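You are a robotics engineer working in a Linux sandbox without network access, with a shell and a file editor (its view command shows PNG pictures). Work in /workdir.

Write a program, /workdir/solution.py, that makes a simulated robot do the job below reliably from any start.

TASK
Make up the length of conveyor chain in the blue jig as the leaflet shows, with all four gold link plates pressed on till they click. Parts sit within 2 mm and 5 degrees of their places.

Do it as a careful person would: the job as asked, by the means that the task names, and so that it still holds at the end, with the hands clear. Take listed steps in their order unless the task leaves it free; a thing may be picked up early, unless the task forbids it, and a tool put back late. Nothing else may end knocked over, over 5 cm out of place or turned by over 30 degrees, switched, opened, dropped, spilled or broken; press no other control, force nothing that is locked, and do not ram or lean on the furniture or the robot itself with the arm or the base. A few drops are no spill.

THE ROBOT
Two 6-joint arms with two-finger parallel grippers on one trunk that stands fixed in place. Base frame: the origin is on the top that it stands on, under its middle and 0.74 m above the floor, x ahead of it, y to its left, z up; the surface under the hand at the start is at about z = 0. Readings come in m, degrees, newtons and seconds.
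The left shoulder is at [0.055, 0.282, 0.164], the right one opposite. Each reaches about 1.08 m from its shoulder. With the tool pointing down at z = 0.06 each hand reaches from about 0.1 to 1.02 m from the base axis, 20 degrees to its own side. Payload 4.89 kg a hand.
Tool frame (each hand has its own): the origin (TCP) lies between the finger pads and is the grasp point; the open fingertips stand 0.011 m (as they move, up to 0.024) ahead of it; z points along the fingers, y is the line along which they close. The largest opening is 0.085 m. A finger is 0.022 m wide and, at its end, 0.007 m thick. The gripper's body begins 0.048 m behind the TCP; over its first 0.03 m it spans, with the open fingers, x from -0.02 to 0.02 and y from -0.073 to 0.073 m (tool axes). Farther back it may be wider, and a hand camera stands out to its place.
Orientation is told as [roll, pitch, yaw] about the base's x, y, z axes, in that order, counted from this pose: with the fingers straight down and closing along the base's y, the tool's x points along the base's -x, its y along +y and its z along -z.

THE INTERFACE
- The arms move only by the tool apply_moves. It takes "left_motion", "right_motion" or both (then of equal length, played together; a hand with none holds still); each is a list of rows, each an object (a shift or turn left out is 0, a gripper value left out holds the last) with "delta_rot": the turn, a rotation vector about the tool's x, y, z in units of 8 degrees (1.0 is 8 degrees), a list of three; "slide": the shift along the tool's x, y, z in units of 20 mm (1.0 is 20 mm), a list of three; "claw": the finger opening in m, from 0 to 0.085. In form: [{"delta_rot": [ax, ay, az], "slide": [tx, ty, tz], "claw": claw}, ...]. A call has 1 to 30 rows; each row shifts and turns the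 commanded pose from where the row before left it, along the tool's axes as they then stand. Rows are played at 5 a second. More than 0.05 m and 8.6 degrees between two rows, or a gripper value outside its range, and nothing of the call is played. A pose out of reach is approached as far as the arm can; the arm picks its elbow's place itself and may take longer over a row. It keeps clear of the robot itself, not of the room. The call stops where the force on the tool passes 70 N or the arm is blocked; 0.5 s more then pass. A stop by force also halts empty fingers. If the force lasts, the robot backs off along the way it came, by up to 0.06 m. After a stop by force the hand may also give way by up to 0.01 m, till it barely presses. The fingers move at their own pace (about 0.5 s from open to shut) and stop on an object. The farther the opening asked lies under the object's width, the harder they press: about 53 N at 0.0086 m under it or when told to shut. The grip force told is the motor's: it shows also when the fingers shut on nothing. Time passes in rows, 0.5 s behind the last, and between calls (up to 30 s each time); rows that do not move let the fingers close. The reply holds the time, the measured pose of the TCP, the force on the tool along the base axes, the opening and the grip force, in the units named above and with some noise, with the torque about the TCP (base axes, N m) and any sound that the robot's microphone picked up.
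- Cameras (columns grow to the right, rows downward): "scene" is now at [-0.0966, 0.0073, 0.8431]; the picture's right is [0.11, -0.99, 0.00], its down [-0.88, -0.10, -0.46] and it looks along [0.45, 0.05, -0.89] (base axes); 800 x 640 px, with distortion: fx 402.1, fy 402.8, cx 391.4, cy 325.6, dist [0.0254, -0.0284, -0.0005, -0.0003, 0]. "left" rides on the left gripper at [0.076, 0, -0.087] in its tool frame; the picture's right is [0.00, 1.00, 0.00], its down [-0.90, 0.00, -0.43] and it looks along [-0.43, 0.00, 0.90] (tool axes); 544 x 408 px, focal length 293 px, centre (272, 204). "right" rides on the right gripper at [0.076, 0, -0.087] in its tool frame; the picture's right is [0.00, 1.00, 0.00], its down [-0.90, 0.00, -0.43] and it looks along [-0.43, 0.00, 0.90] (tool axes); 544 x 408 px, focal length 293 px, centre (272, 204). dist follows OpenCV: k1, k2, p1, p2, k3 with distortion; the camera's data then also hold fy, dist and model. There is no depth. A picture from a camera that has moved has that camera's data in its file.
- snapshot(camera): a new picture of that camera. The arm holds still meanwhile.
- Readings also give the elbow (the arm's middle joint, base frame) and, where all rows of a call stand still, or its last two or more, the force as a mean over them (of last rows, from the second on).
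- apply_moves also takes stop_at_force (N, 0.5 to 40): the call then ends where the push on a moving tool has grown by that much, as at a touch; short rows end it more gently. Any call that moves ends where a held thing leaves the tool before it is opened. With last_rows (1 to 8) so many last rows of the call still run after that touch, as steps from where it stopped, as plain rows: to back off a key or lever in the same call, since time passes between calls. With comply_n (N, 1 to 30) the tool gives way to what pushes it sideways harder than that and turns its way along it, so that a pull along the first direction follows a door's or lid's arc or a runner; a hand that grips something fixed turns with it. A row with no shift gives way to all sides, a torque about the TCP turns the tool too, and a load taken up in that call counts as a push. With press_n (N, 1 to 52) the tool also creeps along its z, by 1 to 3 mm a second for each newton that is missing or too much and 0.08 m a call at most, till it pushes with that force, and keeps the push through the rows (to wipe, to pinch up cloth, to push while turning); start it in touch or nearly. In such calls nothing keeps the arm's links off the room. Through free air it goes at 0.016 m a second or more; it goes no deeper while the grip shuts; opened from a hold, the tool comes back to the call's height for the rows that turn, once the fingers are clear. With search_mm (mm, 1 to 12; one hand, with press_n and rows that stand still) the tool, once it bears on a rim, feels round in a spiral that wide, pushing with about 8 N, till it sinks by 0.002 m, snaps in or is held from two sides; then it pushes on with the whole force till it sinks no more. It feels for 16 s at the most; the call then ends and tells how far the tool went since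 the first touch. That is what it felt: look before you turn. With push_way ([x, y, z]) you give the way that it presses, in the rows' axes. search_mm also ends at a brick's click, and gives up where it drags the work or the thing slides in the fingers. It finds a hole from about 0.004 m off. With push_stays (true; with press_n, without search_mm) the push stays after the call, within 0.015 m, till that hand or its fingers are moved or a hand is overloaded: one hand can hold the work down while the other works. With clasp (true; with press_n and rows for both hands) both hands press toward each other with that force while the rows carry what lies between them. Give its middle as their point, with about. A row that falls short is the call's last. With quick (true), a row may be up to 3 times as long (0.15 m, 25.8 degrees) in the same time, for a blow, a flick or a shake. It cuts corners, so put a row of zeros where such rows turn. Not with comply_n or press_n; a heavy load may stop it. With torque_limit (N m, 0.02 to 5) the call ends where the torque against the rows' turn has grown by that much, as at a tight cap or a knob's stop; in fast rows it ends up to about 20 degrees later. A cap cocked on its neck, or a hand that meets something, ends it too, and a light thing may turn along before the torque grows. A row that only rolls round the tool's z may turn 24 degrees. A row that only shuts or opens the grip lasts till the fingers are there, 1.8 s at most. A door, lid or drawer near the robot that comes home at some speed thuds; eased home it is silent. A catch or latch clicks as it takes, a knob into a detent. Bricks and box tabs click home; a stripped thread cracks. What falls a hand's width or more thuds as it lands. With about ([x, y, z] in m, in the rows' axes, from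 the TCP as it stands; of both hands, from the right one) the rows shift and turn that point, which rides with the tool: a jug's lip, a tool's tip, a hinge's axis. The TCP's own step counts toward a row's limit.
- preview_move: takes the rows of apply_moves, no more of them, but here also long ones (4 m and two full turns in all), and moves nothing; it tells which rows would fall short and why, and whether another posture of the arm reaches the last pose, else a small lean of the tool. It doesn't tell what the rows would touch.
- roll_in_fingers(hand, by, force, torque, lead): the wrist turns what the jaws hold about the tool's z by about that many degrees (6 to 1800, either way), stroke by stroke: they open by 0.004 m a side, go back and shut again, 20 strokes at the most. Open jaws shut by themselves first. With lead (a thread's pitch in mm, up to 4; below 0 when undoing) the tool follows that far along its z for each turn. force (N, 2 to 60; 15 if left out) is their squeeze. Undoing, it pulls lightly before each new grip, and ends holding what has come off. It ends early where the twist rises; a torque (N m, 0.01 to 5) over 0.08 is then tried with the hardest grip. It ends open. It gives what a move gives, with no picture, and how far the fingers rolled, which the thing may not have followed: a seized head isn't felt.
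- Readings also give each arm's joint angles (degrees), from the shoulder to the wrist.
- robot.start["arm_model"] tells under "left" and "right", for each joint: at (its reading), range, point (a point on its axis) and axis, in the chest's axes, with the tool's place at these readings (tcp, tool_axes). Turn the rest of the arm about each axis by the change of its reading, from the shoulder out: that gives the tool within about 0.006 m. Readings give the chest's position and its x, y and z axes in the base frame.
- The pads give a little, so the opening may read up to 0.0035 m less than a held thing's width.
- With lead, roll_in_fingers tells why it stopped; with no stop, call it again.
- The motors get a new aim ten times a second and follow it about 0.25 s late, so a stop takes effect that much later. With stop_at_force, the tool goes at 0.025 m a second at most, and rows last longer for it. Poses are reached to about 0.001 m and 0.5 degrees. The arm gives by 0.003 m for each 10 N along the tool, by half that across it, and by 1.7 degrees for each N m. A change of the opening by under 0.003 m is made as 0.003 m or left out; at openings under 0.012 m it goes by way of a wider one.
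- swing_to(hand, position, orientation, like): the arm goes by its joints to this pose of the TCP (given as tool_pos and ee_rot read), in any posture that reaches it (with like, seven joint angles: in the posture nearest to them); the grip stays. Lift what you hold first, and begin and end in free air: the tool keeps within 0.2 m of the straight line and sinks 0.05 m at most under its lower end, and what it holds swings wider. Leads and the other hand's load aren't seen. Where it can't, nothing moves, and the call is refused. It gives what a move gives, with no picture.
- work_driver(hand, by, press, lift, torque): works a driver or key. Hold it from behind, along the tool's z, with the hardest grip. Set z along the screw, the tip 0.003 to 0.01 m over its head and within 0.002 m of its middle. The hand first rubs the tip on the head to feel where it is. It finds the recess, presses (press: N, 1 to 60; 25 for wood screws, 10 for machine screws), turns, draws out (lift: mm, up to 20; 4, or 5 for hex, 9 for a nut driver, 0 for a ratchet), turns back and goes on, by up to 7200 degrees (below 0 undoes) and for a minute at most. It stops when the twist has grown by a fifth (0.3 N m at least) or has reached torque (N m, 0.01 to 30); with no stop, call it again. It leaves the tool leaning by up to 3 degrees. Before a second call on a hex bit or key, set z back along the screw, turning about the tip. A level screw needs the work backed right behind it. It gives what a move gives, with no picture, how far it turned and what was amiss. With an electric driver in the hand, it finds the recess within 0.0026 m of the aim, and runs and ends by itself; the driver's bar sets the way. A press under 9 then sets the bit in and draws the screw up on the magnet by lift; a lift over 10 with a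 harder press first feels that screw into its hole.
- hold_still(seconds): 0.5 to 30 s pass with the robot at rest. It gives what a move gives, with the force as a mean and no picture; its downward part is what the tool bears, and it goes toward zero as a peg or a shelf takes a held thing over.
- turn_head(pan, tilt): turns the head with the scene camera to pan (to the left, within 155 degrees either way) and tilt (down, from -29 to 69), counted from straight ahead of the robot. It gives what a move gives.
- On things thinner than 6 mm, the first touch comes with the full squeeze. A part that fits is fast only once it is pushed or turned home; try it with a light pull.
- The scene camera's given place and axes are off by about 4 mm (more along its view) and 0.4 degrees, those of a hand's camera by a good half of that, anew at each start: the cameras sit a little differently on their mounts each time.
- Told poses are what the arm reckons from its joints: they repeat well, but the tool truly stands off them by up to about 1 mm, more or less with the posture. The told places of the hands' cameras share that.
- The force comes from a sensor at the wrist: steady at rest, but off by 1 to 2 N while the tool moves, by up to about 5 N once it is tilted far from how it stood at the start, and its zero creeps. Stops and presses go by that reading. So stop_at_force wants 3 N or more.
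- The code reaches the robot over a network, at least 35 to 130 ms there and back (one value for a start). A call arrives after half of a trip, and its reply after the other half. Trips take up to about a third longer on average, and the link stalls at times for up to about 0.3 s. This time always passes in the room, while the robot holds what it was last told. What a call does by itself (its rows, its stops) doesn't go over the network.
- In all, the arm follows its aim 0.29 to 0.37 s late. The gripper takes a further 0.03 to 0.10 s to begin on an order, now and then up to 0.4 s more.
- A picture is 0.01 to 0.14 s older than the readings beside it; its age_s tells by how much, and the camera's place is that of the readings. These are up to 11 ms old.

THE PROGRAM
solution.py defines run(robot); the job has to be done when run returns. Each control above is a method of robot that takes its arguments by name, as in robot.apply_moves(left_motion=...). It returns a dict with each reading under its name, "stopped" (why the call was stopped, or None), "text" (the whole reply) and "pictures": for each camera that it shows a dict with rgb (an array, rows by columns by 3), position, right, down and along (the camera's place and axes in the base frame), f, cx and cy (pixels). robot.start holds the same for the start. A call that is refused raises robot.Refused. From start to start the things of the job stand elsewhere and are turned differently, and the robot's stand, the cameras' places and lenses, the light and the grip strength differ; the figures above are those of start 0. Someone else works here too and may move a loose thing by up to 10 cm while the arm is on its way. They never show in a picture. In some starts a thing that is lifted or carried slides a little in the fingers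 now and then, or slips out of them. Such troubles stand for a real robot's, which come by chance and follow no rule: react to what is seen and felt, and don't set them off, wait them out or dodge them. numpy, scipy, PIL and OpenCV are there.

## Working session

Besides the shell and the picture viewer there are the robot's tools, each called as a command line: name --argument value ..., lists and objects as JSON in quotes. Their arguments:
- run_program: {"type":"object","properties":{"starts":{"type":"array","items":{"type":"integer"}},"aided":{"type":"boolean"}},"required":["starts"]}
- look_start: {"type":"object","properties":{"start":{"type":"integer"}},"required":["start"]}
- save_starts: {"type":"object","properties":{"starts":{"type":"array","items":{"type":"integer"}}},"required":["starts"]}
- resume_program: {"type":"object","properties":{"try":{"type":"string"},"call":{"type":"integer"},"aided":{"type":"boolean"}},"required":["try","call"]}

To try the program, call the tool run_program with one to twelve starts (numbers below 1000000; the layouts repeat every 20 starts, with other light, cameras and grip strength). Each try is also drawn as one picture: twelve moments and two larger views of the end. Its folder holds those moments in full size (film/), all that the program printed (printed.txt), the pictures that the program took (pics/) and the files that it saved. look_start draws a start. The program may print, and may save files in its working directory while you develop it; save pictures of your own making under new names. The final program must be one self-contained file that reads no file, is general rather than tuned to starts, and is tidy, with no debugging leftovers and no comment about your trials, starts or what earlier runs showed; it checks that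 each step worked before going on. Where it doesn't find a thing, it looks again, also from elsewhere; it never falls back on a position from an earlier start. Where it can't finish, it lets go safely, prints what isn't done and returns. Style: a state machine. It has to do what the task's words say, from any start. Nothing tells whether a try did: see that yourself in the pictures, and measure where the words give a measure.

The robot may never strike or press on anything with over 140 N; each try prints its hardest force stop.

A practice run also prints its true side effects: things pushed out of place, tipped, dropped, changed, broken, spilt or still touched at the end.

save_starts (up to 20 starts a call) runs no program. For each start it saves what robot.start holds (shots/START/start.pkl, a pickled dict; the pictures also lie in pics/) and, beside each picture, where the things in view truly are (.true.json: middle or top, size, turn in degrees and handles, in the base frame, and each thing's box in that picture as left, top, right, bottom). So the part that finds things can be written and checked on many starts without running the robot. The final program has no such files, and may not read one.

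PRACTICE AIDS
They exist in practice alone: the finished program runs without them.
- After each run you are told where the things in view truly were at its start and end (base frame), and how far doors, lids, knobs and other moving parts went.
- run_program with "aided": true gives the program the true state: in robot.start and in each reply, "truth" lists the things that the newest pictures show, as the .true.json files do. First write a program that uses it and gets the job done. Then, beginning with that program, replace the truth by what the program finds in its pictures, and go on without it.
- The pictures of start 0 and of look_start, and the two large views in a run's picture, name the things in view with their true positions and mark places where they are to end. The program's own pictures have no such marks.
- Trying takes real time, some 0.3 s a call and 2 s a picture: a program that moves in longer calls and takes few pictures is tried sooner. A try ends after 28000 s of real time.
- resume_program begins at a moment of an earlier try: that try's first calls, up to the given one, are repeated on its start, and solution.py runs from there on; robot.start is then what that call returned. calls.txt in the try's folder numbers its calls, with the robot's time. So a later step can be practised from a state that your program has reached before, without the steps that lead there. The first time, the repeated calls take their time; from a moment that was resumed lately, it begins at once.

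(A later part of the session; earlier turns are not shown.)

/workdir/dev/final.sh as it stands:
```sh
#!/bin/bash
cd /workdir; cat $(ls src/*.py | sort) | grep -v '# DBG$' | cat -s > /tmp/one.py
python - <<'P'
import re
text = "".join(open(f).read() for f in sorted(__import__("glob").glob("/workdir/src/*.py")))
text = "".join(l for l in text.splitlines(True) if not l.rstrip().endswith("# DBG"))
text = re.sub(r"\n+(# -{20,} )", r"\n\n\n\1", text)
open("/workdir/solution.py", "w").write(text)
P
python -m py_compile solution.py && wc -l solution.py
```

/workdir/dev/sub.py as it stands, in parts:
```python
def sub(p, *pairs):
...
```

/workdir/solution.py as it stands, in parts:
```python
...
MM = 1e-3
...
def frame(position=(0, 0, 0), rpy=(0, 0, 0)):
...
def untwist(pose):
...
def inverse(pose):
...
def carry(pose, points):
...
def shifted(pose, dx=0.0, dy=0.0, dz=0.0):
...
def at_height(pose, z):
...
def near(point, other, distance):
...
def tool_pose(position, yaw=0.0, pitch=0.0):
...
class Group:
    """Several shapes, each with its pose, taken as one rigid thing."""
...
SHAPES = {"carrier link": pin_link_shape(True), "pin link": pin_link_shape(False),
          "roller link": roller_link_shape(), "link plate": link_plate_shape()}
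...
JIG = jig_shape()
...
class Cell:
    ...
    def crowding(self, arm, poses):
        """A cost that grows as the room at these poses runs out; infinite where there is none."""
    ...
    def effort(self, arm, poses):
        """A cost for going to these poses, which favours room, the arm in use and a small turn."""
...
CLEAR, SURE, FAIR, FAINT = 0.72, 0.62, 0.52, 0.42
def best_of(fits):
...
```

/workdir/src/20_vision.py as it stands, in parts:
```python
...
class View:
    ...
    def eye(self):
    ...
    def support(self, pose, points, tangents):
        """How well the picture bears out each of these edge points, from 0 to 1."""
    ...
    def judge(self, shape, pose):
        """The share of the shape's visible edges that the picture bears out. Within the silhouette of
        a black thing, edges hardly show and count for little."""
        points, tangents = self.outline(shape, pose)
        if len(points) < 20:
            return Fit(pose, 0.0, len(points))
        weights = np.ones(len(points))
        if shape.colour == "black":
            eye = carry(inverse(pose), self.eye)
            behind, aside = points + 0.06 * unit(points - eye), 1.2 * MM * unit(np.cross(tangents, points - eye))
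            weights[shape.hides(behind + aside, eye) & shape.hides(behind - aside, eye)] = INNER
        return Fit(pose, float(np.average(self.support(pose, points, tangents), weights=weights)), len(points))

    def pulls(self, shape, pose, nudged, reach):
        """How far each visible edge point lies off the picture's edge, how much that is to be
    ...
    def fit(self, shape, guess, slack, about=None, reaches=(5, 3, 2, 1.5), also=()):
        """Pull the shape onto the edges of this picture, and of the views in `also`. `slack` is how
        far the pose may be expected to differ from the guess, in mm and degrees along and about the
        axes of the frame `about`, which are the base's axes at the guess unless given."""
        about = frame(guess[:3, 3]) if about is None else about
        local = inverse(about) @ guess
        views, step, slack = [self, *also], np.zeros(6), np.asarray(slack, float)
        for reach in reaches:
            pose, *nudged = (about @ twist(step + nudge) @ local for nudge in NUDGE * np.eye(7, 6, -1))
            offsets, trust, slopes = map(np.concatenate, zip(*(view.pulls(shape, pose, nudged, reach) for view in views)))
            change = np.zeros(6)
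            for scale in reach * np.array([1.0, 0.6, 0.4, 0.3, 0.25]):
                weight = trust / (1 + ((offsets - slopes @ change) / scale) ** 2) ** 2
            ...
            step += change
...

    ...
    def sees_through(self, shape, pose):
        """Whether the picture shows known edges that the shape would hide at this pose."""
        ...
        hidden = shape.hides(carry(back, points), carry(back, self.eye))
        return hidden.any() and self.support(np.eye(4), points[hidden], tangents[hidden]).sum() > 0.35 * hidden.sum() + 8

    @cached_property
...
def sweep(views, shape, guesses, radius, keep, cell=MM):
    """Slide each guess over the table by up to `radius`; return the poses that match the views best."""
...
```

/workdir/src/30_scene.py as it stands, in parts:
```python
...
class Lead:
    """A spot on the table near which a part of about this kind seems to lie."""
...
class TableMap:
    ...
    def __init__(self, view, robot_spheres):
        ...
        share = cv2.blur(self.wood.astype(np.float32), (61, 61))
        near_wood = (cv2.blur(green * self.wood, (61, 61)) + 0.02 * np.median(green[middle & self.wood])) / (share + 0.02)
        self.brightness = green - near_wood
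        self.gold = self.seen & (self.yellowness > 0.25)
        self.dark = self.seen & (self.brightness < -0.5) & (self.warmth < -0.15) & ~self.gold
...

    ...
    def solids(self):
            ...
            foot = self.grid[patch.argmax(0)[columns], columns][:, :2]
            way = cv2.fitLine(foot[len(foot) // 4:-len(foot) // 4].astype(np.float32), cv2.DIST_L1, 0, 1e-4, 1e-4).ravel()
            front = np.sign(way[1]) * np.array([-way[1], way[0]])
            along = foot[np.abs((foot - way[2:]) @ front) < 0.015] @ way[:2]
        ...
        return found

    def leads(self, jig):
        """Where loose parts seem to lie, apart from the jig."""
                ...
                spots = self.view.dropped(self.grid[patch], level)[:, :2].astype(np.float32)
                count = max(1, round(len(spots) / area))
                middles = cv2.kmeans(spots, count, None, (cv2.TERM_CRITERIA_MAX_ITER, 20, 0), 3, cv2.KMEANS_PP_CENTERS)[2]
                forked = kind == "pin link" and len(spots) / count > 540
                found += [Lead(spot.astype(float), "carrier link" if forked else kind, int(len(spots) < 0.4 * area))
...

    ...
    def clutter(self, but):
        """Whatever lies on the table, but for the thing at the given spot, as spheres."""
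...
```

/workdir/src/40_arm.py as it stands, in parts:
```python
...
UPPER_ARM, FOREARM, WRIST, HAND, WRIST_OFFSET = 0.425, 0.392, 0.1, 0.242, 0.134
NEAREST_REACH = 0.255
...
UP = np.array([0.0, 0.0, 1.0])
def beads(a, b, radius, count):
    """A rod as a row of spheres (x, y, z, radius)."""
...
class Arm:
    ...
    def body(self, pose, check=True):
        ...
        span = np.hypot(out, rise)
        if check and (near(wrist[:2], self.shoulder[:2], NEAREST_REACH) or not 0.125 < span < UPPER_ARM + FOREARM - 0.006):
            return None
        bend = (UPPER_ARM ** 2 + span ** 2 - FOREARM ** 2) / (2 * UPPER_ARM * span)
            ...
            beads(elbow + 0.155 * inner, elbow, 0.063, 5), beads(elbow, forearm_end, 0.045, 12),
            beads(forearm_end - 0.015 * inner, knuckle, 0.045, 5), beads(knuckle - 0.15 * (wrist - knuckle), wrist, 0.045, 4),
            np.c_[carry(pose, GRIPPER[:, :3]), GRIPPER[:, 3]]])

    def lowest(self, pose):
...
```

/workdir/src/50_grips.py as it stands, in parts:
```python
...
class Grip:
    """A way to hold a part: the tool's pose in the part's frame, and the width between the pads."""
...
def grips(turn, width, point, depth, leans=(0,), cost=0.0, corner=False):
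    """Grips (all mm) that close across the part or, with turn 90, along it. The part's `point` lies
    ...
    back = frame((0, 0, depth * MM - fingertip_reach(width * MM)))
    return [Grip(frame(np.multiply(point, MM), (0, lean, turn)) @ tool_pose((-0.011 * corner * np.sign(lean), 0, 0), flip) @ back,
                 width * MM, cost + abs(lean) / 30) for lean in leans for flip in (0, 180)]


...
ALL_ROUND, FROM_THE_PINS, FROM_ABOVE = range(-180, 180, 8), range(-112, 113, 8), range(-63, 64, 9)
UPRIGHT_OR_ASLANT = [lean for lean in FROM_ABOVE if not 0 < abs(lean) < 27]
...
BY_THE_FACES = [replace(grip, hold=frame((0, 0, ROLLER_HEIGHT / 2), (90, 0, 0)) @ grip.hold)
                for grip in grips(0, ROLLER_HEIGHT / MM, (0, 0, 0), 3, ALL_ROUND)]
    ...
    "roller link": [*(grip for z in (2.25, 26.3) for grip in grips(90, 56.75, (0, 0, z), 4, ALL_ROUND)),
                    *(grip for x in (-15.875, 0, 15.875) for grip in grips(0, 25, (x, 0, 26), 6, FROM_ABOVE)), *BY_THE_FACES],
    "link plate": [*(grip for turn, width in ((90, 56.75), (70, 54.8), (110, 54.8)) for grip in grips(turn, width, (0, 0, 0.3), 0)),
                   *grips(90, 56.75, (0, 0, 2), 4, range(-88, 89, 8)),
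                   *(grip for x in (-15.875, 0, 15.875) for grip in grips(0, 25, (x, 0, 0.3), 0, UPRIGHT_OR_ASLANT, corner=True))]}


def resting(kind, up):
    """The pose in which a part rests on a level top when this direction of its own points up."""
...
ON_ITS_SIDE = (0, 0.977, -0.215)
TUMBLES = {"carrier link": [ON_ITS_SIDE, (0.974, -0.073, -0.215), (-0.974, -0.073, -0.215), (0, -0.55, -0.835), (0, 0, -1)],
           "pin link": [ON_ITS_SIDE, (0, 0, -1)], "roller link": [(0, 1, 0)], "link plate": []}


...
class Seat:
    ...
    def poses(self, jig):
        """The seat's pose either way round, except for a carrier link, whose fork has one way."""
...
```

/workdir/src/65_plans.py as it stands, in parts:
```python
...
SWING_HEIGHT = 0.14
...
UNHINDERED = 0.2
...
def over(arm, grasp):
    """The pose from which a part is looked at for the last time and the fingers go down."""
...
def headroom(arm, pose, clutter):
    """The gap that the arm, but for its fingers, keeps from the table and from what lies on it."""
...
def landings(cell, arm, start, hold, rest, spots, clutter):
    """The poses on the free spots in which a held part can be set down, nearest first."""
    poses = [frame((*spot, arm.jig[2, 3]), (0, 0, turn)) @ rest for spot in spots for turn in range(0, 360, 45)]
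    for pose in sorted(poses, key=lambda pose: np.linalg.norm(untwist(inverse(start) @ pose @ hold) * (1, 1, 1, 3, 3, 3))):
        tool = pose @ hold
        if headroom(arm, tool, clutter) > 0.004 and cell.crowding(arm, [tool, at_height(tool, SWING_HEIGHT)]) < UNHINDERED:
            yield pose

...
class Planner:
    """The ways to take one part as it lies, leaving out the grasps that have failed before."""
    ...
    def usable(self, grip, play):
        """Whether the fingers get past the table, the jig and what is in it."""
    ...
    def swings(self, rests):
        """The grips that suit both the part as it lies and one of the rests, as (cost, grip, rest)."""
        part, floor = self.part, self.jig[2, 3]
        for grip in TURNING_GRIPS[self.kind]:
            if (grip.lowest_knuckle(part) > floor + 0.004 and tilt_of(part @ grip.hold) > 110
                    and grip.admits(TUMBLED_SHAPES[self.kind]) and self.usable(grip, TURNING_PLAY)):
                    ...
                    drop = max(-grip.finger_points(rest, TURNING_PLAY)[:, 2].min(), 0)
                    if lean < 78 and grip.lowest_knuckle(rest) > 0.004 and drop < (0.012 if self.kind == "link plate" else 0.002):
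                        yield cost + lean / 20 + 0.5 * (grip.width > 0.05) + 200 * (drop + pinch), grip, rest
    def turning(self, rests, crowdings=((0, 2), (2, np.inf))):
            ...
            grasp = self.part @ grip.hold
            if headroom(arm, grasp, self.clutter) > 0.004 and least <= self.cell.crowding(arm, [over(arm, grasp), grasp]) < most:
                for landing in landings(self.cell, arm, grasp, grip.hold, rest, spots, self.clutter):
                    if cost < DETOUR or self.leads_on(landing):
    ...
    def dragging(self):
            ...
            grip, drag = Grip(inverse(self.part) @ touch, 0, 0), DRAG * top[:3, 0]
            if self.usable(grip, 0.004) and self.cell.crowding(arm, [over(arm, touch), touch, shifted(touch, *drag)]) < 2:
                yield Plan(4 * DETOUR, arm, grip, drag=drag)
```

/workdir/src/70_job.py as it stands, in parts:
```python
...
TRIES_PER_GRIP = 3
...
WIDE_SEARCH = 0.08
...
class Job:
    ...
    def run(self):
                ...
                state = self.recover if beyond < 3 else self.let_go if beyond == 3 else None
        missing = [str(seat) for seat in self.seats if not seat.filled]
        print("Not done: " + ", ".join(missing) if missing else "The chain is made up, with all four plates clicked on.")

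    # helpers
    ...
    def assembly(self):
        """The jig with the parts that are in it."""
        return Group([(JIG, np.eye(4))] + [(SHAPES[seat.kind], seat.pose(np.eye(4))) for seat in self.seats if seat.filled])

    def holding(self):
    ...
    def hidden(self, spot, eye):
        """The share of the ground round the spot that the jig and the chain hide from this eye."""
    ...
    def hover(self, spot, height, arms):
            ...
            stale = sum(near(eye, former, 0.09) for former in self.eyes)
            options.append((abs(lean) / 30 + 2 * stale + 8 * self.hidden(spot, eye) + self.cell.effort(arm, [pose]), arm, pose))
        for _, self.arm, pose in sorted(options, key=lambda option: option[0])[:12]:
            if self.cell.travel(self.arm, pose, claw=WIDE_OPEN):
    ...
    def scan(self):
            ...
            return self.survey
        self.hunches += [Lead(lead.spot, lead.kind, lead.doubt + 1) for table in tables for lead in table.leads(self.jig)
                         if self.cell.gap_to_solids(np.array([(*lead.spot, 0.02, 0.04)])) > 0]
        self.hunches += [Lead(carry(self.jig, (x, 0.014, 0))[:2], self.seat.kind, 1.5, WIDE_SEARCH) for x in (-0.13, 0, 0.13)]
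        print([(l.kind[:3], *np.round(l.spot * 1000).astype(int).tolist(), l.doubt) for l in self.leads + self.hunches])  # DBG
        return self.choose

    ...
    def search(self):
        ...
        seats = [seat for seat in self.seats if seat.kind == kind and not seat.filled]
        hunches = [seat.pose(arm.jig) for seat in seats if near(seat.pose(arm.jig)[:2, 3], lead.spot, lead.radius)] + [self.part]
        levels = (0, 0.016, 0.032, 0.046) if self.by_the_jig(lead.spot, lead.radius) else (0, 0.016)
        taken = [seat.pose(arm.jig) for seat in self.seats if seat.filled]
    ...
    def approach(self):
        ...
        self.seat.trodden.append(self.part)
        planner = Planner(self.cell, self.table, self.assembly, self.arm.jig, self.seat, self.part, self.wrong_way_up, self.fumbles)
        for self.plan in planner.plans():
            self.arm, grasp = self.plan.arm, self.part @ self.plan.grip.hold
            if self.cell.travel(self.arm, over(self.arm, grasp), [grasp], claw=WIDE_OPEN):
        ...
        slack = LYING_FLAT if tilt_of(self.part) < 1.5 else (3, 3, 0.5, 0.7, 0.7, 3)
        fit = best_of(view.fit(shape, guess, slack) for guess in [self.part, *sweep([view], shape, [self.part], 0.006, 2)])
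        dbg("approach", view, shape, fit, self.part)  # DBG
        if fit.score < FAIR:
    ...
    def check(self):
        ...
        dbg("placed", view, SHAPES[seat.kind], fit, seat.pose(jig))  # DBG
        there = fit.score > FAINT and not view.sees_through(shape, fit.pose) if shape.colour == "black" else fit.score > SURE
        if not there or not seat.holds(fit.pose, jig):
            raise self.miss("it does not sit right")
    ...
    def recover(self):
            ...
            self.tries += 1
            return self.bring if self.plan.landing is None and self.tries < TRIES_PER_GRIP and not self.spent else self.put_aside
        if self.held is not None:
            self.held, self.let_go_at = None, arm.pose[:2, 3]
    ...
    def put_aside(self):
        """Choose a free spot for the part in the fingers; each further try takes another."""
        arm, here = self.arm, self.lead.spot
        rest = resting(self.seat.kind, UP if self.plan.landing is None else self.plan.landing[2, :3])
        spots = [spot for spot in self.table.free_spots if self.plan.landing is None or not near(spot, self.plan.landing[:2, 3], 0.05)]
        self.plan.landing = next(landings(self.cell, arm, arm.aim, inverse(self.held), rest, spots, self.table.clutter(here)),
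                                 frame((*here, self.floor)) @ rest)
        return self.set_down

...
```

```bash
cd /workdir; rm -rf dev/src_bak2; cp -r src dev/src_bak2; cd dev; python - <<'P'
from sub import sub
sub('20_vision.py',
('''            offsets, trust, slopes = map(np.concatenate, zip(*(view.pulls(shape, pose, nudged, reach) for view in views)))
''','''            pulls = [view.pulls(shape, pose, nudged, reach) for view in views]
            offsets, trust, slopes = map(np.concatenate, zip(*pulls))
'''),
('''        return hidden.any() and self.support(np.eye(4), points[hidden], tangents[hidden]).sum() > 0.35 * hidden.sum() + 8
''','''        if not hidden.any():
            return False
        return self.support(np.eye(4), points[hidden], tangents[hidden]).sum() > 0.35 * hidden.sum() + 8
'''))
sub('30_scene.py',
('''        near_wood = (cv2.blur(green * self.wood, (61, 61)) + 0.02 * np.median(green[middle & self.wood])) / (share + 0.02)
        self.brightness = green - near_wood
''','''        usual = np.median(green[middle & self.wood])
        self.brightness = green - (cv2.blur(green * self.wood, (61, 61)) + 0.02 * usual) / (share + 0.02)
'''),
('''            way = cv2.fitLine(foot[len(foot) // 4:-len(foot) // 4].astype(np.float32), cv2.DIST_L1, 0, 1e-4, 1e-4).ravel()
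''','''            mid_foot = foot[len(foot) // 4:-len(foot) // 4].astype(np.float32)
            way = cv2.fitLine(mid_foot, cv2.DIST_L1, 0, 1e-4, 1e-4).ravel()
'''),
('''                count = max(1, round(len(spots) / area))
                middles = cv2.kmeans(spots, count, None, (cv2.TERM_CRITERIA_MAX_ITER, 20, 0), 3, cv2.KMEANS_PP_CENTERS)[2]
''','''                count, rounds = max(1, round(len(spots) / area)), (cv2.TERM_CRITERIA_MAX_ITER, 20, 0)
                middles = cv2.kmeans(spots, count, None, rounds, 3, cv2.KMEANS_PP_CENTERS)[2]
'''))
sub('40_arm.py',
('''        if check and (near(wrist[:2], self.shoulder[:2], NEAREST_REACH) or not 0.125 < span < UPPER_ARM + FOREARM - 0.006):
''','''        cramped = near(wrist[:2], self.shoulder[:2], NEAREST_REACH)
        if check and (cramped or not 0.125 < span < UPPER_ARM + FOREARM - 0.006):
'''),
('''            beads(forearm_end - 0.015 * inner, knuckle, 0.045, 5), beads(knuckle - 0.15 * (wrist - knuckle), wrist, 0.045, 4),
''','''            beads(forearm_end - 0.015 * inner, knuckle, 0.045, 5),
            beads(knuckle - 0.15 * (wrist - knuckle), wrist, 0.045, 4),
'''))
sub('50_grips.py',
('''    return [Grip(frame(np.multiply(point, MM), (0, lean, turn)) @ tool_pose((-0.011 * corner * np.sign(lean), 0, 0), flip) @ back,
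                 width * MM, cost + abs(lean) / 30) for lean in leans for flip in (0, 180)]
''','''    point, aside = np.multiply(point, MM), -0.011 * corner
    return [Grip(frame(point, (0, lean, turn)) @ tool_pose((aside * np.sign(lean), 0, 0), flip) @ back,
                 width * MM, cost + abs(lean) / 30) for lean in leans for flip in (0, 180)]
'''),
('''                    *(grip for x in (-15.875, 0, 15.875) for grip in grips(0, 25, (x, 0, 26), 6, FROM_ABOVE)), *BY_THE_FACES],
    "link plate": [*(grip for turn, width in ((90, 56.75), (70, 54.8), (110, 54.8)) for grip in grips(turn, width, (0, 0, 0.3), 0)),
''','''                    *(grip for x in (-15.875, 0, 15.875) for grip in grips(0, 25, (x, 0, 26), 6, FROM_ABOVE)),
                    *BY_THE_FACES],
    "link plate": [*(grip for turn, width in ((90, 56.75), (70, 54.8), (110, 54.8))
                     for grip in grips(turn, width, (0, 0, 0.3), 0)),
'''),
('''                   *(grip for x in (-15.875, 0, 15.875) for grip in grips(0, 25, (x, 0, 0.3), 0, UPRIGHT_OR_ASLANT, corner=True))]}
''','''                   *(grip for x in (-15.875, 0, 15.875)
                     for grip in grips(0, 25, (x, 0, 0.3), 0, UPRIGHT_OR_ASLANT, corner=True))]}
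'''),
('''TUMBLES = {"carrier link": [ON_ITS_SIDE, (0.974, -0.073, -0.215), (-0.974, -0.073, -0.215), (0, -0.55, -0.835), (0, 0, -1)],
''','''TUMBLES = {"carrier link": [ON_ITS_SIDE, (0.974, -0.073, -0.215), (-0.974, -0.073, -0.215),
                            (0, -0.55, -0.835), (0, 0, -1)],
'''))
sub('65_plans.py',
('''    for pose in sorted(poses, key=lambda pose: np.linalg.norm(untwist(inverse(start) @ pose @ hold) * (1, 1, 1, 3, 3, 3))):
        tool = pose @ hold
        if headroom(arm, tool, clutter) > 0.004 and cell.crowding(arm, [tool, at_height(tool, SWING_HEIGHT)]) < UNHINDERED:
''','''    poses.sort(key=lambda pose: np.linalg.norm(untwist(inverse(start) @ pose @ hold) * (1, 1, 1, 3, 3, 3)))
    for pose in poses:
        tool, raised = pose @ hold, at_height(pose @ hold, SWING_HEIGHT)
        if headroom(arm, tool, clutter) > 0.004 and cell.crowding(arm, [tool, raised]) < UNHINDERED:
'''),
('''        part, floor = self.part, self.jig[2, 3]
''','''        part, floor = self.part, self.jig[2, 3]
        most_drop = 0.012 if self.kind == "link plate" else 0.002
'''),
('''drop < (0.012 if self.kind == "link plate" else 0.002):''','''drop < most_drop:'''),
('''            if headroom(arm, grasp, self.clutter) > 0.004 and least <= self.cell.crowding(arm, [over(arm, grasp), grasp]) < most:
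''','''            if (headroom(arm, grasp, self.clutter) > 0.004
                    and least <= self.cell.crowding(arm, [over(arm, grasp), grasp]) < most):
'''),
('''            if self.usable(grip, 0.004) and self.cell.crowding(arm, [over(arm, touch), touch, shifted(touch, *drag)]) < 2:
''','''            stations = [over(arm, touch), touch, shifted(touch, *drag)]
            if self.usable(grip, 0.004) and self.cell.crowding(arm, stations) < 2:
'''))
sub('70_job.py',
('''        missing = [str(seat) for seat in self.seats if not seat.filled]
        print("Not done: " + ", ".join(missing) if missing else "The chain is made up, with all four plates clicked on.")
''','''        missing = ", ".join(str(seat) for seat in self.seats if not seat.filled)
        print(f"Not done: {missing}" if missing else "The chain is made up, with all four plates clicked on.")
'''),
('''        return Group([(JIG, np.eye(4))] + [(SHAPES[seat.kind], seat.pose(np.eye(4))) for seat in self.seats if seat.filled])
''','''        parts = [(SHAPES[seat.kind], seat.pose(np.eye(4))) for seat in self.seats if seat.filled]
        return Group([(JIG, np.eye(4)), *parts])
'''),
('''            options.append((abs(lean) / 30 + 2 * stale + 8 * self.hidden(spot, eye) + self.cell.effort(arm, [pose]), arm, pose))
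''','''            cost = abs(lean) / 30 + 2 * stale + 8 * self.hidden(spot, eye) + self.cell.effort(arm, [pose])
            options.append((cost, arm, pose))
'''),
('''        self.hunches += [Lead(lead.spot, lead.kind, lead.doubt + 1) for table in tables for lead in table.leads(self.jig)
''','''        self.hunches += [replace(lead, doubt=lead.doubt + 1) for table in tables for lead in table.leads(self.jig)
'''),
('''        self.hunches += [Lead(carry(self.jig, (x, 0.014, 0))[:2], self.seat.kind, 1.5, WIDE_SEARCH) for x in (-0.13, 0, 0.13)]
''','''        self.hunches += [Lead(carry(self.jig, (x, 0.014, 0))[:2], self.seat.kind, 1.5, WIDE_SEARCH)
                         for x in (-0.13, 0, 0.13)]
'''),
('''        hunches = [seat.pose(arm.jig) for seat in seats if near(seat.pose(arm.jig)[:2, 3], lead.spot, lead.radius)] + [self.part]
''','''        vacant = [seat.pose(arm.jig) for seat in seats]
        hunches = [pose for pose in vacant if near(pose[:2, 3], lead.spot, lead.radius)] + [self.part]
'''),
('''        planner = Planner(self.cell, self.table, self.assembly, self.arm.jig, self.seat, self.part, self.wrong_way_up, self.fumbles)
''','''        planner = Planner(self.cell, self.table, self.assembly, self.arm.jig, self.seat, self.part,
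                          self.wrong_way_up, self.fumbles)
'''),
('''        fit = best_of(view.fit(shape, guess, slack) for guess in [self.part, *sweep([view], shape, [self.part], 0.006, 2)])
''','''        guesses = [self.part, *sweep([view], shape, [self.part], 0.006, 2)]
        fit = best_of(view.fit(shape, guess, slack) for guess in guesses)
'''),
('''        there = fit.score > FAINT and not view.sees_through(shape, fit.pose) if shape.colour == "black" else fit.score > SURE
''','''        if shape.colour == "black":
            there = fit.score > FAINT and not view.sees_through(shape, fit.pose)
        else:
            there = fit.score > SURE
'''),
('''            return self.bring if self.plan.landing is None and self.tries < TRIES_PER_GRIP and not self.spent else self.put_aside
''','''            once_more = self.plan.landing is None and self.tries < TRIES_PER_GRIP and not self.spent
            return self.bring if once_more else self.put_aside
'''),
('''        arm, here = self.arm, self.lead.spot
        rest = resting(self.seat.kind, UP if self.plan.landing is None else self.plan.landing[2, :3])
        spots = [spot for spot in self.table.free_spots if self.plan.landing is None or not near(spot, self.plan.landing[:2, 3], 0.05)]
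        self.plan.landing = next(landings(self.cell, arm, arm.aim, inverse(self.held), rest, spots, self.table.clutter(here)),
                                 frame((*here, self.floor)) @ rest)
''','''        arm, here, former = self.arm, self.lead.spot, self.plan.landing
        rest = resting(self.seat.kind, UP if former is None else former[2, :3])
        spots = [spot for spot in self.table.free_spots if former is None or not near(spot, former[:2, 3], 0.05)]
        options = landings(self.cell, arm, arm.aim, inverse(self.held), rest, spots, self.table.clutter(here))
        self.plan.landing = next(options, frame((*here, self.floor)) @ rest)
'''))
P
cd ..; dev/final.sh; awk 'length>120' solution.py | wc -l; python -c "import solution"; cp solution.py dev/final_v2.py
```

```text
1898 solution.py
0
```

run_program --starts '[200,201,202,203,204,205,206,207,208,209,210,211]'

```text
start 200: the program ran to its end; ended at 1102 s after 348 calls; force stops 0; side effects: none; picture: runs/044_start200/film.png
truly, at the start (base frame, m): roller link middle [0.195, 0.066, 0.014], turned 16.0 degrees; roller link middle [0.217, 0.149, 0.014], turned -173.0 degrees; roller link middle [0.615, 0.288, 0.014], turned 36.0 degrees; roller link middle [0.253, 0.268, 0.014], turned -24.0 degrees; roller link middle [0.347, 0.426, 0.014], turned 41.0 degrees; carrier link middle [0.433, -0.18, 0.02], turned -48.0 degrees; pin link middle [0.118, -0.201, 0.02], turned 69.0 degrees; carrier link middle [0.259, -0.345, 0.02], turned 175.0 degrees; pin link middle [0.185, -0.052, 0.02], turned -65.0 degrees; link plate middle [0.491, 0.15, 0.016], turned -3.0 degrees; link plate middle [0.489, 0.092, 0.016], turned -3.0 degrees; link plate middle [0.486, 0.034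, 0.016], turned -3.0 degrees; link plate middle [0.483, -0.024, 0.016], turned -3.0 degrees; leaflet middle [0.677, -0.07, 0.133], turned -92.0 degrees; plate rest middle [0.487, 0.063, 0.007], turned -93.0 degrees
truly, at the end (base frame, m): roller link middle [0.195, 0.066, 0.014], turned 16.0 degrees; roller link middle [0.217, 0.149, 0.014], turned -173.0 degrees; roller link middle [0.615, 0.288, 0.014], turned 36.0 degrees; roller link middle [0.253, 0.268, 0.014], turned -24.0 degrees; roller link middle [0.347, 0.426, 0.014], turned 41.0 degrees; carrier link middle [0.332, 0.135, 0.032], turned -90.0 degrees; pin link middle [0.118, -0.201, 0.02], turned 69.0 degrees; carrier link middle [0.318, 0.028, 0.05], turned 163.0 degrees; pin link middle [0.185, -0.052, 0.02], turned -65.0 degrees; link plate middle [0.491, 0.15, 0.016], turned -3.0 degrees; link plate middle [0.489, 0.092, 0.016], turned -3.0 degrees; link plate middle [0.486, 0.034, 0.016], turned -3.0 degrees; link plate middle [0.483, -0.024, 0.016], turned -3.0 degrees
carrier link 2: stopped in row 14 (left hand): the held thing left the tool; the commanded pose is now the measured one
carrier link 2: it does not lie where it seemed to
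carrier link 2: it does not lie where it seemed to
carrier link 2: it does not lie where it seemed to
carrier link 2: it does not lie where it seemed to
carrier link 2: it does not lie where it seemed to
carrier link 2: it does not lie where it seemed to
carrier link 2: it does not lie where it seemed to
carrier link 2: it does not lie where it seemed to
carrier link 2: it is no longer where it was
carrier link 2: it does not lie where it seemed to
carrier link 2: it does not lie where it seemed to
carrier link 2: it does not lie where it seemed to
carrier link 2: it does not lie where it seemed to
Not done: carrier link 2, pin link 1, pin link 2, roller link 1, roller link 2, roller link 3, roller link 4, roller link 5, link plate 1, link plate 2, link plate 3, link plate 4

start 201: the program ran to its end; ended at 1069 s after 606 calls; force stops 0; side effects: none; picture: runs/044_start201/film.png
truly, at the start (base frame, m): roller link middle [0.37, 0.408, 0.014], turned 118.0 degrees; roller link middle [0.167, 0.185, 0.014], turned 86.0 degrees; roller link middle [0.172, 0.081, 0.014], turned 139.0 degrees; roller link middle [0.057, 0.242, 0.014], turned -32.0 degrees; roller link middle [0.475, 0.146, 0.014], turned 179.0 degrees; carrier link middle [0.224, -0.318, 0.02], turned -155.0 degrees; pin link middle [0.189, -0.061, 0.02], turned 101.0 degrees; carrier link middle [0.36, -0.378, 0.02], turned -86.0 degrees; pin link middle [0.445, -0.237, 0.02], turned -102.0 degrees; link plate middle [0.456, 0.064, 0.016], turned 7.0 degrees; link plate middle [0.464, 0.007, 0.016], turned 7.0 degrees; link plate middle [0.471, -0.051, 0.016], turned 7.0 degrees; link plate middle [0.478, -0.108, 0.016], turned 7.0 degrees; plate rest middle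 [0.467, -0.022, 0.007], turned -83.0 degrees; leaflet middle [0.695, 0.122, 0.133], turned -85.0 degrees
truly, at the end (base frame, m): roller link middle [0.31, -0.087, 0.03], turned 90.0 degrees; roller link middle [0.31, 0.167, 0.03], turned 90.0 degrees; roller link middle [0.31, 0.104, 0.03], turned 91.0 degrees; roller link middle [0.311, -0.024, 0.03], turned -90.0 degrees; roller link middle [0.311, 0.04, 0.03], turned -91.0 degrees; carrier link middle [0.333, 0.135, 0.032], turned -90.0 degrees; pin link middle [0.31, 0.072, 0.032], turned 90.0 degrees; carrier link middle [0.333, 0.008, 0.032], turned -90.0 degrees; pin link middle [0.311, -0.055, 0.032], turned -90.0 degrees; link plate middle [0.31, 0.135, 0.047], turned 90.0 degrees; link plate middle [0.31, 0.072, 0.047], turned 90.0 degrees; link plate middle [0.311, 0.009, 0.047], turned 90.0 degrees; link plate middle [0.311, -0.055, 0.047], turned 90.0 degrees
pin link 2: stopped in row 6 (left hand): the held thing left the tool; the commanded pose is now the measured one
pin link 2: stopped in row 4 (right hand): the held thing left the tool; the commanded pose is now the measured one
pin link 2: it does not lie where it seemed to
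pin link 2: stopped in row 7 (right hand): the held thing left the tool; the commanded pose is now the measured one
pin link 2: set down, to be taken anew
pin link 2: set down, to be taken anew
roller link 1: stopped in row 5 (right hand): the held thing left the tool; the commanded pose is now the measured one
link plate 2: stopped in row 4 (right hand): the held thing left the tool; the commanded pose is now the measured one
link plate 2: it does not lie where it seemed to
The chain is made up, with all four plates clicked on.

start 202: the program ran to its end; ended at 756 s after 470 calls; force stops 0; side effects: none; picture: runs/044_start202/film.png
truly, at the start (base frame, m): roller link middle [0.523, 0.293, 0.014], turned -9.0 degrees; roller link middle [0.144, -0.082, 0.014], turned 171.0 degrees; roller link middle [0.238, 0.055, 0.014], turned 126.0 degrees; roller link middle [0.314, 0.3, 0.014], turned 158.0 degrees; roller link middle [0.488, 0.169, 0.014], turned 61.0 degrees; carrier link middle [0.375, -0.268, 0.02], turned 94.0 degrees; pin link middle [0.46, -0.298, 0.02], turned 86.0 degrees; carrier link middle [0.322, -0.401, 0.02], turned 60.0 degrees; pin link middle [0.244, -0.132, 0.02], turned 77.0 degrees; link plate middle [0.443, 0.04, 0.016], turned 2.0 degrees; link plate middle [0.445, -0.018, 0.016], turned 2.0 degrees; link plate middle [0.447, -0.076, 0.016], turned 2.0 degrees; link plate middle [0.449, -0.134, 0.016], turned 2.0 degrees; leaflet middle [0.647, -0.054, 0.133], turned -92.0 degrees; plate rest middle [0.446, -0.047, 0.007], turned -88.0 degrees
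truly, at the end (base frame, m): roller link middle [0.31, -0.187, 0.03], turned -91.0 degrees; roller link middle [0.31, 0.004, 0.03], turned 91.0 degrees; roller link middle [0.31, 0.067, 0.03], turned 90.0 degrees; roller link middle [0.31, -0.123, 0.03], turned 91.0 degrees; roller link middle [0.31, -0.06, 0.03], turned 89.0 degrees; carrier link middle [0.333, 0.036, 0.032], turned -91.0 degrees; pin link middle [0.311, -0.155, 0.032], turned 90.0 degrees; carrier link middle [0.333, -0.092, 0.032], turned -90.0 degrees; pin link middle [0.311, -0.028, 0.032], turned 90.0 degrees; link plate middle [0.31, 0.036, 0.047], turned 89.0 degrees; link plate middle [0.311, -0.028, 0.047], turned 90.0 degrees; link plate middle [0.31, -0.092, 0.047], turned 90.0 degrees; link plate middle [0.311, -0.155, 0.047], turned 90.0 degrees
roller link 1: stopped in row 5 (right hand): the held thing left the tool; the commanded pose is now the measured one
roller link 3: stopped in row 5 (right hand): the held thing left the tool; the commanded pose is now the measured one
The chain is made up, with all four plates clicked on.

start 203: the program ran to its end; ended at 706 s after 441 calls; force stops 0; side effects: none; picture: runs/044_start203/film.png
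truly, at the start (base frame, m): roller link middle [0.265, 0.327, 0.014], turned 100.0 degrees; roller link middle [0.357, 0.274, 0.014], turned 31.0 degrees; roller link middle [0.308, 0.198, 0.014], turned -177.0 degrees; roller link middle [0.217, 0.003, 0.014], turned -162.0 degrees; roller link middle [0.451, 0.219, 0.014], turned 51.0 degrees; carrier link middle [0.508, -0.455, 0.02], turned 42.0 degrees; pin link middle [0.172, -0.284, 0.02], turned -62.0 degrees; carrier link middle [0.299, -0.318, 0.02], turned -137.0 degrees; pin link middle [0.419, -0.369, 0.02], turned 176.0 degrees; link plate middle [0.451, 0.127, 0.016], turned 8.0 degrees; link plate middle [0.459, 0.07, 0.016], turned 8.0 degrees; link plate middle [0.467, 0.012, 0.016], turned 8.0 degrees; link plate middle [0.474, -0.045, 0.016], turned 8.0 degrees; leaflet middle [0.662, -0.024, 0.133], turned -99.0 degrees; plate rest middle [0.463, 0.041, 0.007], turned -82.0 degrees
truly, at the end (base frame, m): roller link middle [0.31, -0.187, 0.03], turned 90.0 degrees; roller link middle [0.31, -0.124, 0.03], turned -90.0 degrees; roller link middle [0.31, 0.004, 0.03], turned 90.0 degrees; roller link middle [0.31, 0.067, 0.03], turned -90.0 degrees; roller link middle [0.31, -0.06, 0.03], turned -91.0 degrees; carrier link middle [0.333, -0.092, 0.032], turned -90.0 degrees; pin link middle [0.31, -0.028, 0.032], turned -90.0 degrees; carrier link middle [0.333, 0.036, 0.032], turned -90.0 degrees; pin link middle [0.31, -0.155, 0.032], turned -90.0 degrees; link plate middle [0.31, -0.155, 0.047], turned 90.0 degrees; link plate middle [0.31, 0.036, 0.047], turned 90.0 degrees; link plate middle [0.31, -0.028, 0.047], turned 90.0 degrees; link plate middle [0.31, -0.092, 0.047], turned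 90.0 degrees
The chain is made up, with all four plates clicked on.

start 204: the program ran to its end; ended at 873 s after 512 calls; force stops 0; side effects: none; picture: runs/044_start204/film.png
truly, at the start (base frame, m): roller link middle [0.265, 0.568, 0.014], turned -62.0 degrees; roller link middle [0.336, 0.469, 0.014], turned 83.0 degrees; roller link middle [0.18, 0.407, 0.014], turned -155.0 degrees; roller link middle [0.333, 0.395, 0.014], turned -25.0 degrees; roller link middle [0.096, 0.191, 0.014], turned 26.0 degrees; carrier link middle [0.342, -0.247, 0.02], turned 106.0 degrees; pin link middle [0.081, -0.137, 0.02], turned -27.0 degrees; carrier link middle [0.242, -0.139, 0.02], turned 113.0 degrees; pin link middle [0.093, -0.042, 0.02], turned 75.0 degrees; link plate middle [0.438, 0.257, 0.016], turned -5.0 degrees; link plate middle [0.433, 0.2, 0.016], turned -5.0 degrees; link plate middle [0.427, 0.142, 0.016], turned -5.0 degrees; link plate middle [0.422, 0.084, 0.016], turned -5.0 degrees
truly, at the end (base frame, m): roller link middle [0.26, 0.013, 0.03], turned 90.0 degrees; roller link middle [0.26, 0.077, 0.03], turned -90.0 degrees; roller link middle [0.26, 0.141, 0.03], turned 90.0 degrees; roller link middle [0.26, 0.267, 0.03], turned 90.0 degrees; roller link middle [0.26, 0.204, 0.03], turned 91.0 degrees; carrier link middle [0.283, 0.109, 0.032], turned -90.0 degrees; pin link middle [0.261, 0.172, 0.032], turned -90.0 degrees; carrier link middle [0.283, 0.235, 0.032], turned -90.0 degrees; pin link middle [0.26, 0.045, 0.032], turned 90.0 degrees; link plate middle [0.26, 0.045, 0.047], turned 90.0 degrees; link plate middle [0.26, 0.235, 0.047], turned 90.0 degrees; link plate middle [0.261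, 0.172, 0.047], turned 90.0 degrees; link plate middle [0.26, 0.109, 0.047], turned 90.0 degrees
roller link 3: set down, to be taken anew
roller link 5: stopped in row 10 (left hand): the held thing left the tool; the commanded pose is now the measured one
link plate 1: stopped in row 5 (left hand): the held thing left the tool; the commanded pose is now the measured one
The chain is made up, with all four plates clicked on.

start 205: the program ran to its end; ended at 931 s after 565 calls; force stops 0; side effects: none; picture: runs/044_start205/film.png
truly, at the start (base frame, m): roller link middle [0.24, 0.053, 0.014], turned 128.0 degrees; roller link middle [0.21, 0.187, 0.014], turned -152.0 degrees; roller link middle [0.473, 0.255, 0.014], turned -148.0 degrees; roller link middle [0.148, 0.253, 0.014], turned 13.0 degrees; roller link middle [0.388, 0.488, 0.014], turned -87.0 degrees; carrier link middle [0.364, -0.254, 0.02], turned -168.0 degrees; pin link middle [0.202, -0.307, 0.02], turned 122.0 degrees; carrier link middle [0.297, -0.466, 0.02], turned 133.0 degrees; pin link middle [0.207, -0.081, 0.02], turned -28.0 degrees; link plate middle [0.479, 0.162, 0.016], turned -11.0 degrees; link plate middle [0.468, 0.105, 0.016], turned -11.0 degrees; link plate middle [0.458, 0.048, 0.016], turned -11.0 degrees; link plate middle [0.447, -0.009, 0.016], turned -11.0 degrees; leaflet middle [0.667, 0.052, 0.133], turned -88.0 degrees; plate rest middle [0.463, 0.077, 0.007], turned -101.0 degrees
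truly, at the end (base frame, m): roller link middle [0.31, 0.103, 0.03], turned 90.0 degrees; roller link middle [0.31, 0.167, 0.03], turned -90.0 degrees; roller link middle [0.31, -0.024, 0.03], turned -89.0 degrees; roller link middle [0.31, 0.04, 0.03], turned 90.0 degrees; roller link middle [0.31, -0.087, 0.03], turned 89.0 degrees; carrier link middle [0.333, 0.136, 0.032], turned -90.0 degrees; pin link middle [0.311, -0.056, 0.032], turned 90.0 degrees; carrier link middle [0.333, 0.008, 0.032], turned -91.0 degrees; pin link middle [0.31, 0.072, 0.032], turned 90.0 degrees; link plate middle [0.311, -0.056, 0.047], turned -90.0 degrees; link plate middle [0.31, 0.135, 0.047], turned -90.0 degrees; link plate middle [0.31, 0.072, 0.047], turned 90.0 degrees; link plate middle [0.31, 0.008, 0.047], turned -90.0 degrees
pin link 1: it does not lie where it seemed to
link plate 2: stopped in row 9 (left hand): the held thing left the tool; the commanded pose is now the measured one
link plate 2: drawn aside, to be taken from there
link plate 2: it has not clicked
link plate 2: set down, to be taken anew
link plate 2: set down, to be taken anew
The chain is made up, with all four plates clicked on.

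start 206: the program ran to its end; ended at 989 s after 542 calls; force stops 0; side effects: none; picture: runs/044_start206/film.png
truly, at the start (base frame, m): roller link middle [0.415, 0.251, 0.014], turned 5.0 degrees; roller link middle [0.317, 0.293, 0.014], turned -26.0 degrees; roller link middle [0.602, 0.339, 0.014], turned 35.0 degrees; roller link middle [0.464, 0.364, 0.014], turned 135.0 degrees; carrier link middle [0.191, 0.049, 0.02], turned -31.0 degrees; pin link middle [0.411, -0.329, 0.02], turned -95.0 degrees; carrier link middle [0.438, -0.21, 0.02], turned -62.0 degrees; pin link middle [0.375, -0.429, 0.02], turned -156.0 degrees; link plate middle [0.502, 0.081, 0.016], turned -8.0 degrees; link plate middle [0.495, 0.023, 0.016], turned -8.0 degrees; link plate middle [0.487, -0.034, 0.016], turned -8.0 degrees; link plate middle [0.479, -0.092, 0.016], turned -8.0 degrees; leaflet middle [0.671, -0.009, 0.133], turned -94.0 degrees; plate rest middle [0.491, -0.006, 0.007], turned -98.0 degrees
truly, at the end (base frame, m): roller link middle [0.31, 0.103, 0.03], turned 91.0 degrees; roller link middle [0.31, 0.167, 0.03], turned 90.0 degrees; roller link middle [0.31, -0.024, 0.03], turned -91.0 degrees; roller link middle [0.31, -0.087, 0.03], turned 90.0 degrees; roller link middle [0.31, 0.04, 0.03], turned 90.0 degrees; carrier link middle [0.333, 0.135, 0.032], turned -90.0 degrees; pin link middle [0.311, 0.071, 0.032], turned -90.0 degrees; carrier link middle [0.333, 0.008, 0.032], turned -90.0 degrees; pin link middle [0.31, -0.056, 0.032], turned -90.0 degrees; link plate middle [0.31, 0.135, 0.047], turned -90.0 degrees; link plate middle [0.311, 0.071, 0.047], turned -90.0 degrees; link plate middle [0.31,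 0.008, 0.047], turned -90.0 degrees; link plate middle [0.31, -0.056, 0.047], turned -90.0 degrees
pin link 2: stopped in row 5 (right hand): the held thing left the tool; the commanded pose is now the measured one
roller link 5: stopped in row 19 (left hand): the held thing left the tool; the commanded pose is now the measured one
roller link 5: it is no longer where it was
roller link 5: it does not lie where it seemed to
roller link 5: it does not lie where it seemed to
roller link 5: set down, to be taken anew
The chain is made up, with all four plates clicked on.

start 207: the program ran to its end; ended at 744 s after 446 calls; force stops 0; side effects: none; picture: runs/044_start207/film.png
truly, at the start (base frame, m): roller link middle [0.369, 0.454, 0.014], turned -90.0 degrees; roller link middle [0.137, 0.167, 0.014], turned -9.0 degrees; roller link middle [0.357, 0.298, 0.014], turned -122.0 degrees; roller link middle [0.186, 0.245, 0.014], turned 70.0 degrees; roller link middle [0.418, 0.311, 0.014], turned -105.0 degrees; carrier link middle [0.188, -0.038, 0.02], turned 155.0 degrees; pin link middle [0.417, -0.278, 0.02], turned -161.0 degrees; carrier link middle [0.287, -0.222, 0.02], turned 155.0 degrees; pin link middle [0.416, -0.419, 0.02], turned -155.0 degrees; link plate middle [0.479, 0.199, 0.016], turned -1.0 degrees; link plate middle [0.478, 0.141, 0.016], turned -1.0 degrees; link plate middle [0.478, 0.083, 0.016], turned -1.0 degrees; link plate middle [0.477, 0.025, 0.016], turned -1.0 degrees; leaflet middle [0.646, 0.114, 0.133], turned -85.0 degrees; plate rest middle [0.478, 0.112, 0.007], turned -91.0 degrees
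truly, at the end (base frame, m): roller link middle [0.31, -0.087, 0.03], turned 89.0 degrees; roller link middle [0.31, 0.103, 0.03], turned -90.0 degrees; roller link middle [0.31, 0.04, 0.03], turned -90.0 degrees; roller link middle [0.31, 0.167, 0.03], turned 90.0 degrees; roller link middle [0.31, -0.024, 0.03], turned -90.0 degrees; carrier link middle [0.333, 0.135, 0.032], turned -90.0 degrees; pin link middle [0.311, 0.071, 0.032], turned -90.0 degrees; carrier link middle [0.333, 0.008, 0.032], turned -90.0 degrees; pin link middle [0.311, -0.056, 0.032], turned -90.0 degrees; link plate middle [0.311, -0.056, 0.047], turned -90.0 degrees; link plate middle [0.31, 0.135, 0.047], turned -90.0 degrees; link plate middle [0.311, 0.071, 0.047], turned -90.0 degrees; link plate middle [0.31, 0.008, 0.047], turned -90.0 degrees
carrier link 1: it does not lie where it seemed to
The chain is made up, with all four plates clicked on.

start 208: the program ran to its end; ended at 749 s after 458 calls; force stops 0; side effects: none; picture: runs/044_start208/film.png
truly, at the start (base frame, m): roller link middle [0.432, 0.191, 0.014], turned -26.0 degrees; roller link middle [0.181, 0.079, 0.014], turned 152.0 degrees; roller link middle [0.555, 0.383, 0.014], turned -144.0 degrees; roller link middle [0.079, 0.195, 0.014], turned -92.0 degrees; roller link middle [0.25, 0.364, 0.014], turned -45.0 degrees; carrier link middle [0.404, -0.202, 0.02], turned -65.0 degrees; pin link middle [0.392, -0.321, 0.02], turned 108.0 degrees; carrier link middle [0.204, -0.228, 0.02], turned 133.0 degrees; pin link middle [0.264, -0.309, 0.02], turned 170.0 degrees; link plate middle [0.491, 0.063, 0.016], turned -14.0 degrees; link plate middle [0.477, 0.007,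 0.016], turned -14.0 degrees; link plate middle [0.462, -0.05, 0.016], turned -14.0 degrees; link plate middle [0.448, -0.106, 0.016], turned -14.0 degrees; leaflet middle [0.675, 0.028, 0.133], turned -90.0 degrees; plate rest middle [0.469, -0.021, 0.007], turned -104.0 degrees
truly, at the end (base frame, m): roller link middle [0.311, 0.167, 0.03], turned -89.0 degrees; roller link middle [0.31, 0.104, 0.03], turned 91.0 degrees; roller link middle [0.31, -0.087, 0.03], turned 90.0 degrees; roller link middle [0.31, 0.04, 0.03], turned -90.0 degrees; roller link middle [0.31, -0.024, 0.03], turned -90.0 degrees; carrier link middle [0.333, 0.135, 0.032], turned -90.0 degrees; pin link middle [0.31, -0.055, 0.032], turned 90.0 degrees; carrier link middle [0.333, 0.008, 0.032], turned -90.0 degrees; pin link middle [0.311, 0.072, 0.032], turned -90.0 degrees; link plate middle [0.31, 0.135, 0.047], turned 90.0 degrees; link plate middle [0.311, 0.072, 0.047], turned 90.0 degrees; link plate middle [0.31, 0.008, 0.047], turned 90.0 degrees; link plate middle [0.31, -0.055, 0.047], turned 90.0 degrees
link plate 1: stopped in row 4 (left hand): the held thing left the tool; the commanded pose is now the measured one
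The chain is made up, with all four plates clicked on.

start 209: the program ran to its end; ended at 676 s after 435 calls; force stops 0; side effects: none; picture: runs/044_start209/film.png
truly, at the start (base frame, m): roller link middle [0.19, 0.142, 0.014], turned -61.0 degrees; roller link middle [0.505, 0.333, 0.014], turned 38.0 degrees; roller link middle [0.146, 0.27, 0.014], turned -143.0 degrees; roller link middle [0.481, 0.159, 0.014], turned -146.0 degrees; roller link middle [0.345, 0.37, 0.014], turned 108.0 degrees; carrier link middle [0.214, -0.346, 0.02], turned 106.0 degrees; pin link middle [0.402, -0.249, 0.02], turned 102.0 degrees; carrier link middle [0.208, 0.023, 0.02], turned 75.0 degrees; pin link middle [0.294, -0.246, 0.02], turned -145.0 degrees; link plate middle [0.475, 0.072, 0.016], turned 3.0 degrees; link plate middle [0.478, 0.014, 0.016], turned 3.0 degrees; link plate middle [0.481, -0.044, 0.016], turned 3.0 degrees; link plate middle [0.484, -0.102, 0.016], turned 3.0 degrees; leaflet middle [0.665, -0.033, 0.133], turned -92.0 degrees; plate rest middle [0.479, -0.015, 0.007], turned -87.0 degrees
truly, at the end (base frame, m): roller link middle [0.31, 0.167, 0.03], turned -90.0 degrees; roller link middle [0.31, -0.087, 0.03], turned 89.0 degrees; roller link middle [0.31, 0.039, 0.03], turned -90.0 degrees; roller link middle [0.31, 0.103, 0.03], turned -91.0 degrees; roller link middle [0.31, -0.024, 0.03], turned 91.0 degrees; carrier link middle [0.333, 0.008, 0.032], turned -90.0 degrees; pin link middle [0.31, -0.055, 0.032], turned 90.0 degrees; carrier link middle [0.333, 0.135, 0.032], turned -90.0 degrees; pin link middle [0.31, 0.071, 0.032], turned -90.0 degrees; link plate middle [0.31, 0.135,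 0.047], turned 90.0 degrees; link plate middle [0.31, 0.071, 0.047], turned 90.0 degrees; link plate middle [0.31, 0.008, 0.047], turned 90.0 degrees; link plate middle [0.31, -0.055, 0.047], turned 90.0 degrees
The chain is made up, with all four plates clicked on.

start 210: the program ran to its end; ended at 670 s after 433 calls; force stops 0; side effects: none; picture: runs/044_start210/film.png
truly, at the start (base frame, m): roller link middle [0.058, 0.139, 0.014], turned -113.0 degrees; roller link middle [0.368, 0.204, 0.014], turned 64.0 degrees; roller link middle [0.572, 0.238, 0.014], turned 97.0 degrees; roller link middle [0.438, 0.232, 0.014], turned 42.0 degrees; roller link middle [0.123, 0.208, 0.014], turned 116.0 degrees; carrier link middle [0.147, -0.242, 0.02], turned 12.0 degrees; pin link middle [0.37, -0.207, 0.02], turned 104.0 degrees; carrier link middle [0.335, -0.331, 0.02], turned 170.0 degrees; pin link middle [0.2, -0.421, 0.02], turned -112.0 degrees; link plate middle [0.438, 0.043, 0.016], turned 0.0 degrees; link plate middle [0.438, -0.015, 0.016], turned 0.0 degrees; link plate middle [0.438, -0.073, 0.016], turned 0.0 degrees; link plate middle [0.437, -0.131, 0.016], turned 0.0 degrees; leaflet middle [0.643, -0.058, 0.133], turned -86.0 degrees; plate rest middle [0.438, -0.044, 0.007], turned -90.0 degrees
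truly, at the end (base frame, m): roller link middle [0.261, -0.01, 0.03], turned -90.0 degrees; roller link middle [0.26, 0.117, 0.03], turned 90.0 degrees; roller link middle [0.26, -0.137, 0.03], turned 90.0 degrees; roller link middle [0.26, -0.073, 0.03], turned 90.0 degrees; roller link middle [0.26, 0.054, 0.03], turned 90.0 degrees; carrier link middle [0.283, 0.085, 0.032], turned -90.0 degrees; pin link middle [0.261, 0.022, 0.032], turned 90.0 degrees; carrier link middle [0.283, -0.042, 0.032], turned -90.0 degrees; pin link middle [0.261, -0.105, 0.032], turned -90.0 degrees; link plate middle [0.26, 0.085, 0.047], turned 90.0 degrees; link plate middle [0.261, 0.022, 0.047], turned 90.0 degrees; link plate middle [0.26, -0.042, 0.047], turned 90.0 degrees; link plate middle [0.261, -0.105, 0.047], turned 90.0 degrees
The chain is made up, with all four plates clicked on.

start 211: the program ran to its end; ended at 730 s after 449 calls; force stops 0; side effects: none; picture: runs/044_start211/film.png
truly, at the start (base frame, m): roller link middle [0.284, 0.181, 0.014], turned 64.0 degrees; roller link middle [0.13, -0.04, 0.014], turned -137.0 degrees; roller link middle [0.443, 0.073, 0.014], turned 127.0 degrees; roller link middle [0.09, 0.145, 0.014], turned -16.0 degrees; roller link middle [0.325, 0.339, 0.014], turned -46.0 degrees; carrier link middle [0.144, -0.219, 0.02], turned -105.0 degrees; carrier link middle [0.376, -0.274, 0.02], turned 95.0 degrees; pin link middle [0.436, -0.378, 0.02], turned 118.0 degrees; link plate middle [0.442, -0.022, 0.016], turned -5.0 degrees; link plate middle [0.437, -0.08, 0.016], turned -5.0 degrees; link plate middle [0.432, -0.137, 0.016], turned -5.0 degrees; link plate middle [0.427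, -0.195, 0.016], turned -5.0 degrees; leaflet middle [0.638, -0.02, 0.133], turned -84.0 degrees; plate rest middle [0.435, -0.108, 0.007], turned -95.0 degrees
truly, at the end (base frame, m): roller link middle [0.26, 0.067, 0.03], turned 90.0 degrees; roller link middle [0.26, 0.004, 0.03], turned -89.0 degrees; roller link middle [0.261, -0.06, 0.03], turned 90.0 degrees; roller link middle [0.261, -0.123, 0.03], turned -90.0 degrees; roller link middle [0.26, -0.187, 0.03], turned -91.0 degrees; carrier link middle [0.283, 0.036, 0.032], turned -90.0 degrees; pin link middle [0.261, -0.155, 0.032], turned -90.0 degrees; carrier link middle [0.283, -0.091, 0.032], turned -90.0 degrees; pin link middle [0.261, -0.028, 0.032], turned 90.0 degrees; link plate middle [0.26, 0.036, 0.047], turned 90.0 degrees; link plate middle [0.261, -0.028, 0.047], turned 90.0 degrees; link plate middle [0.261, -0.091, 0.047], turned 90.0 degrees; link plate middle [0.261, -0.155, 0.047], turned 90.0 degrees
roller link 1: stopped in row 5 (right hand): the held thing left the tool; the commanded pose is now the measured one
The chain is made up, with all four plates clicked on.
```

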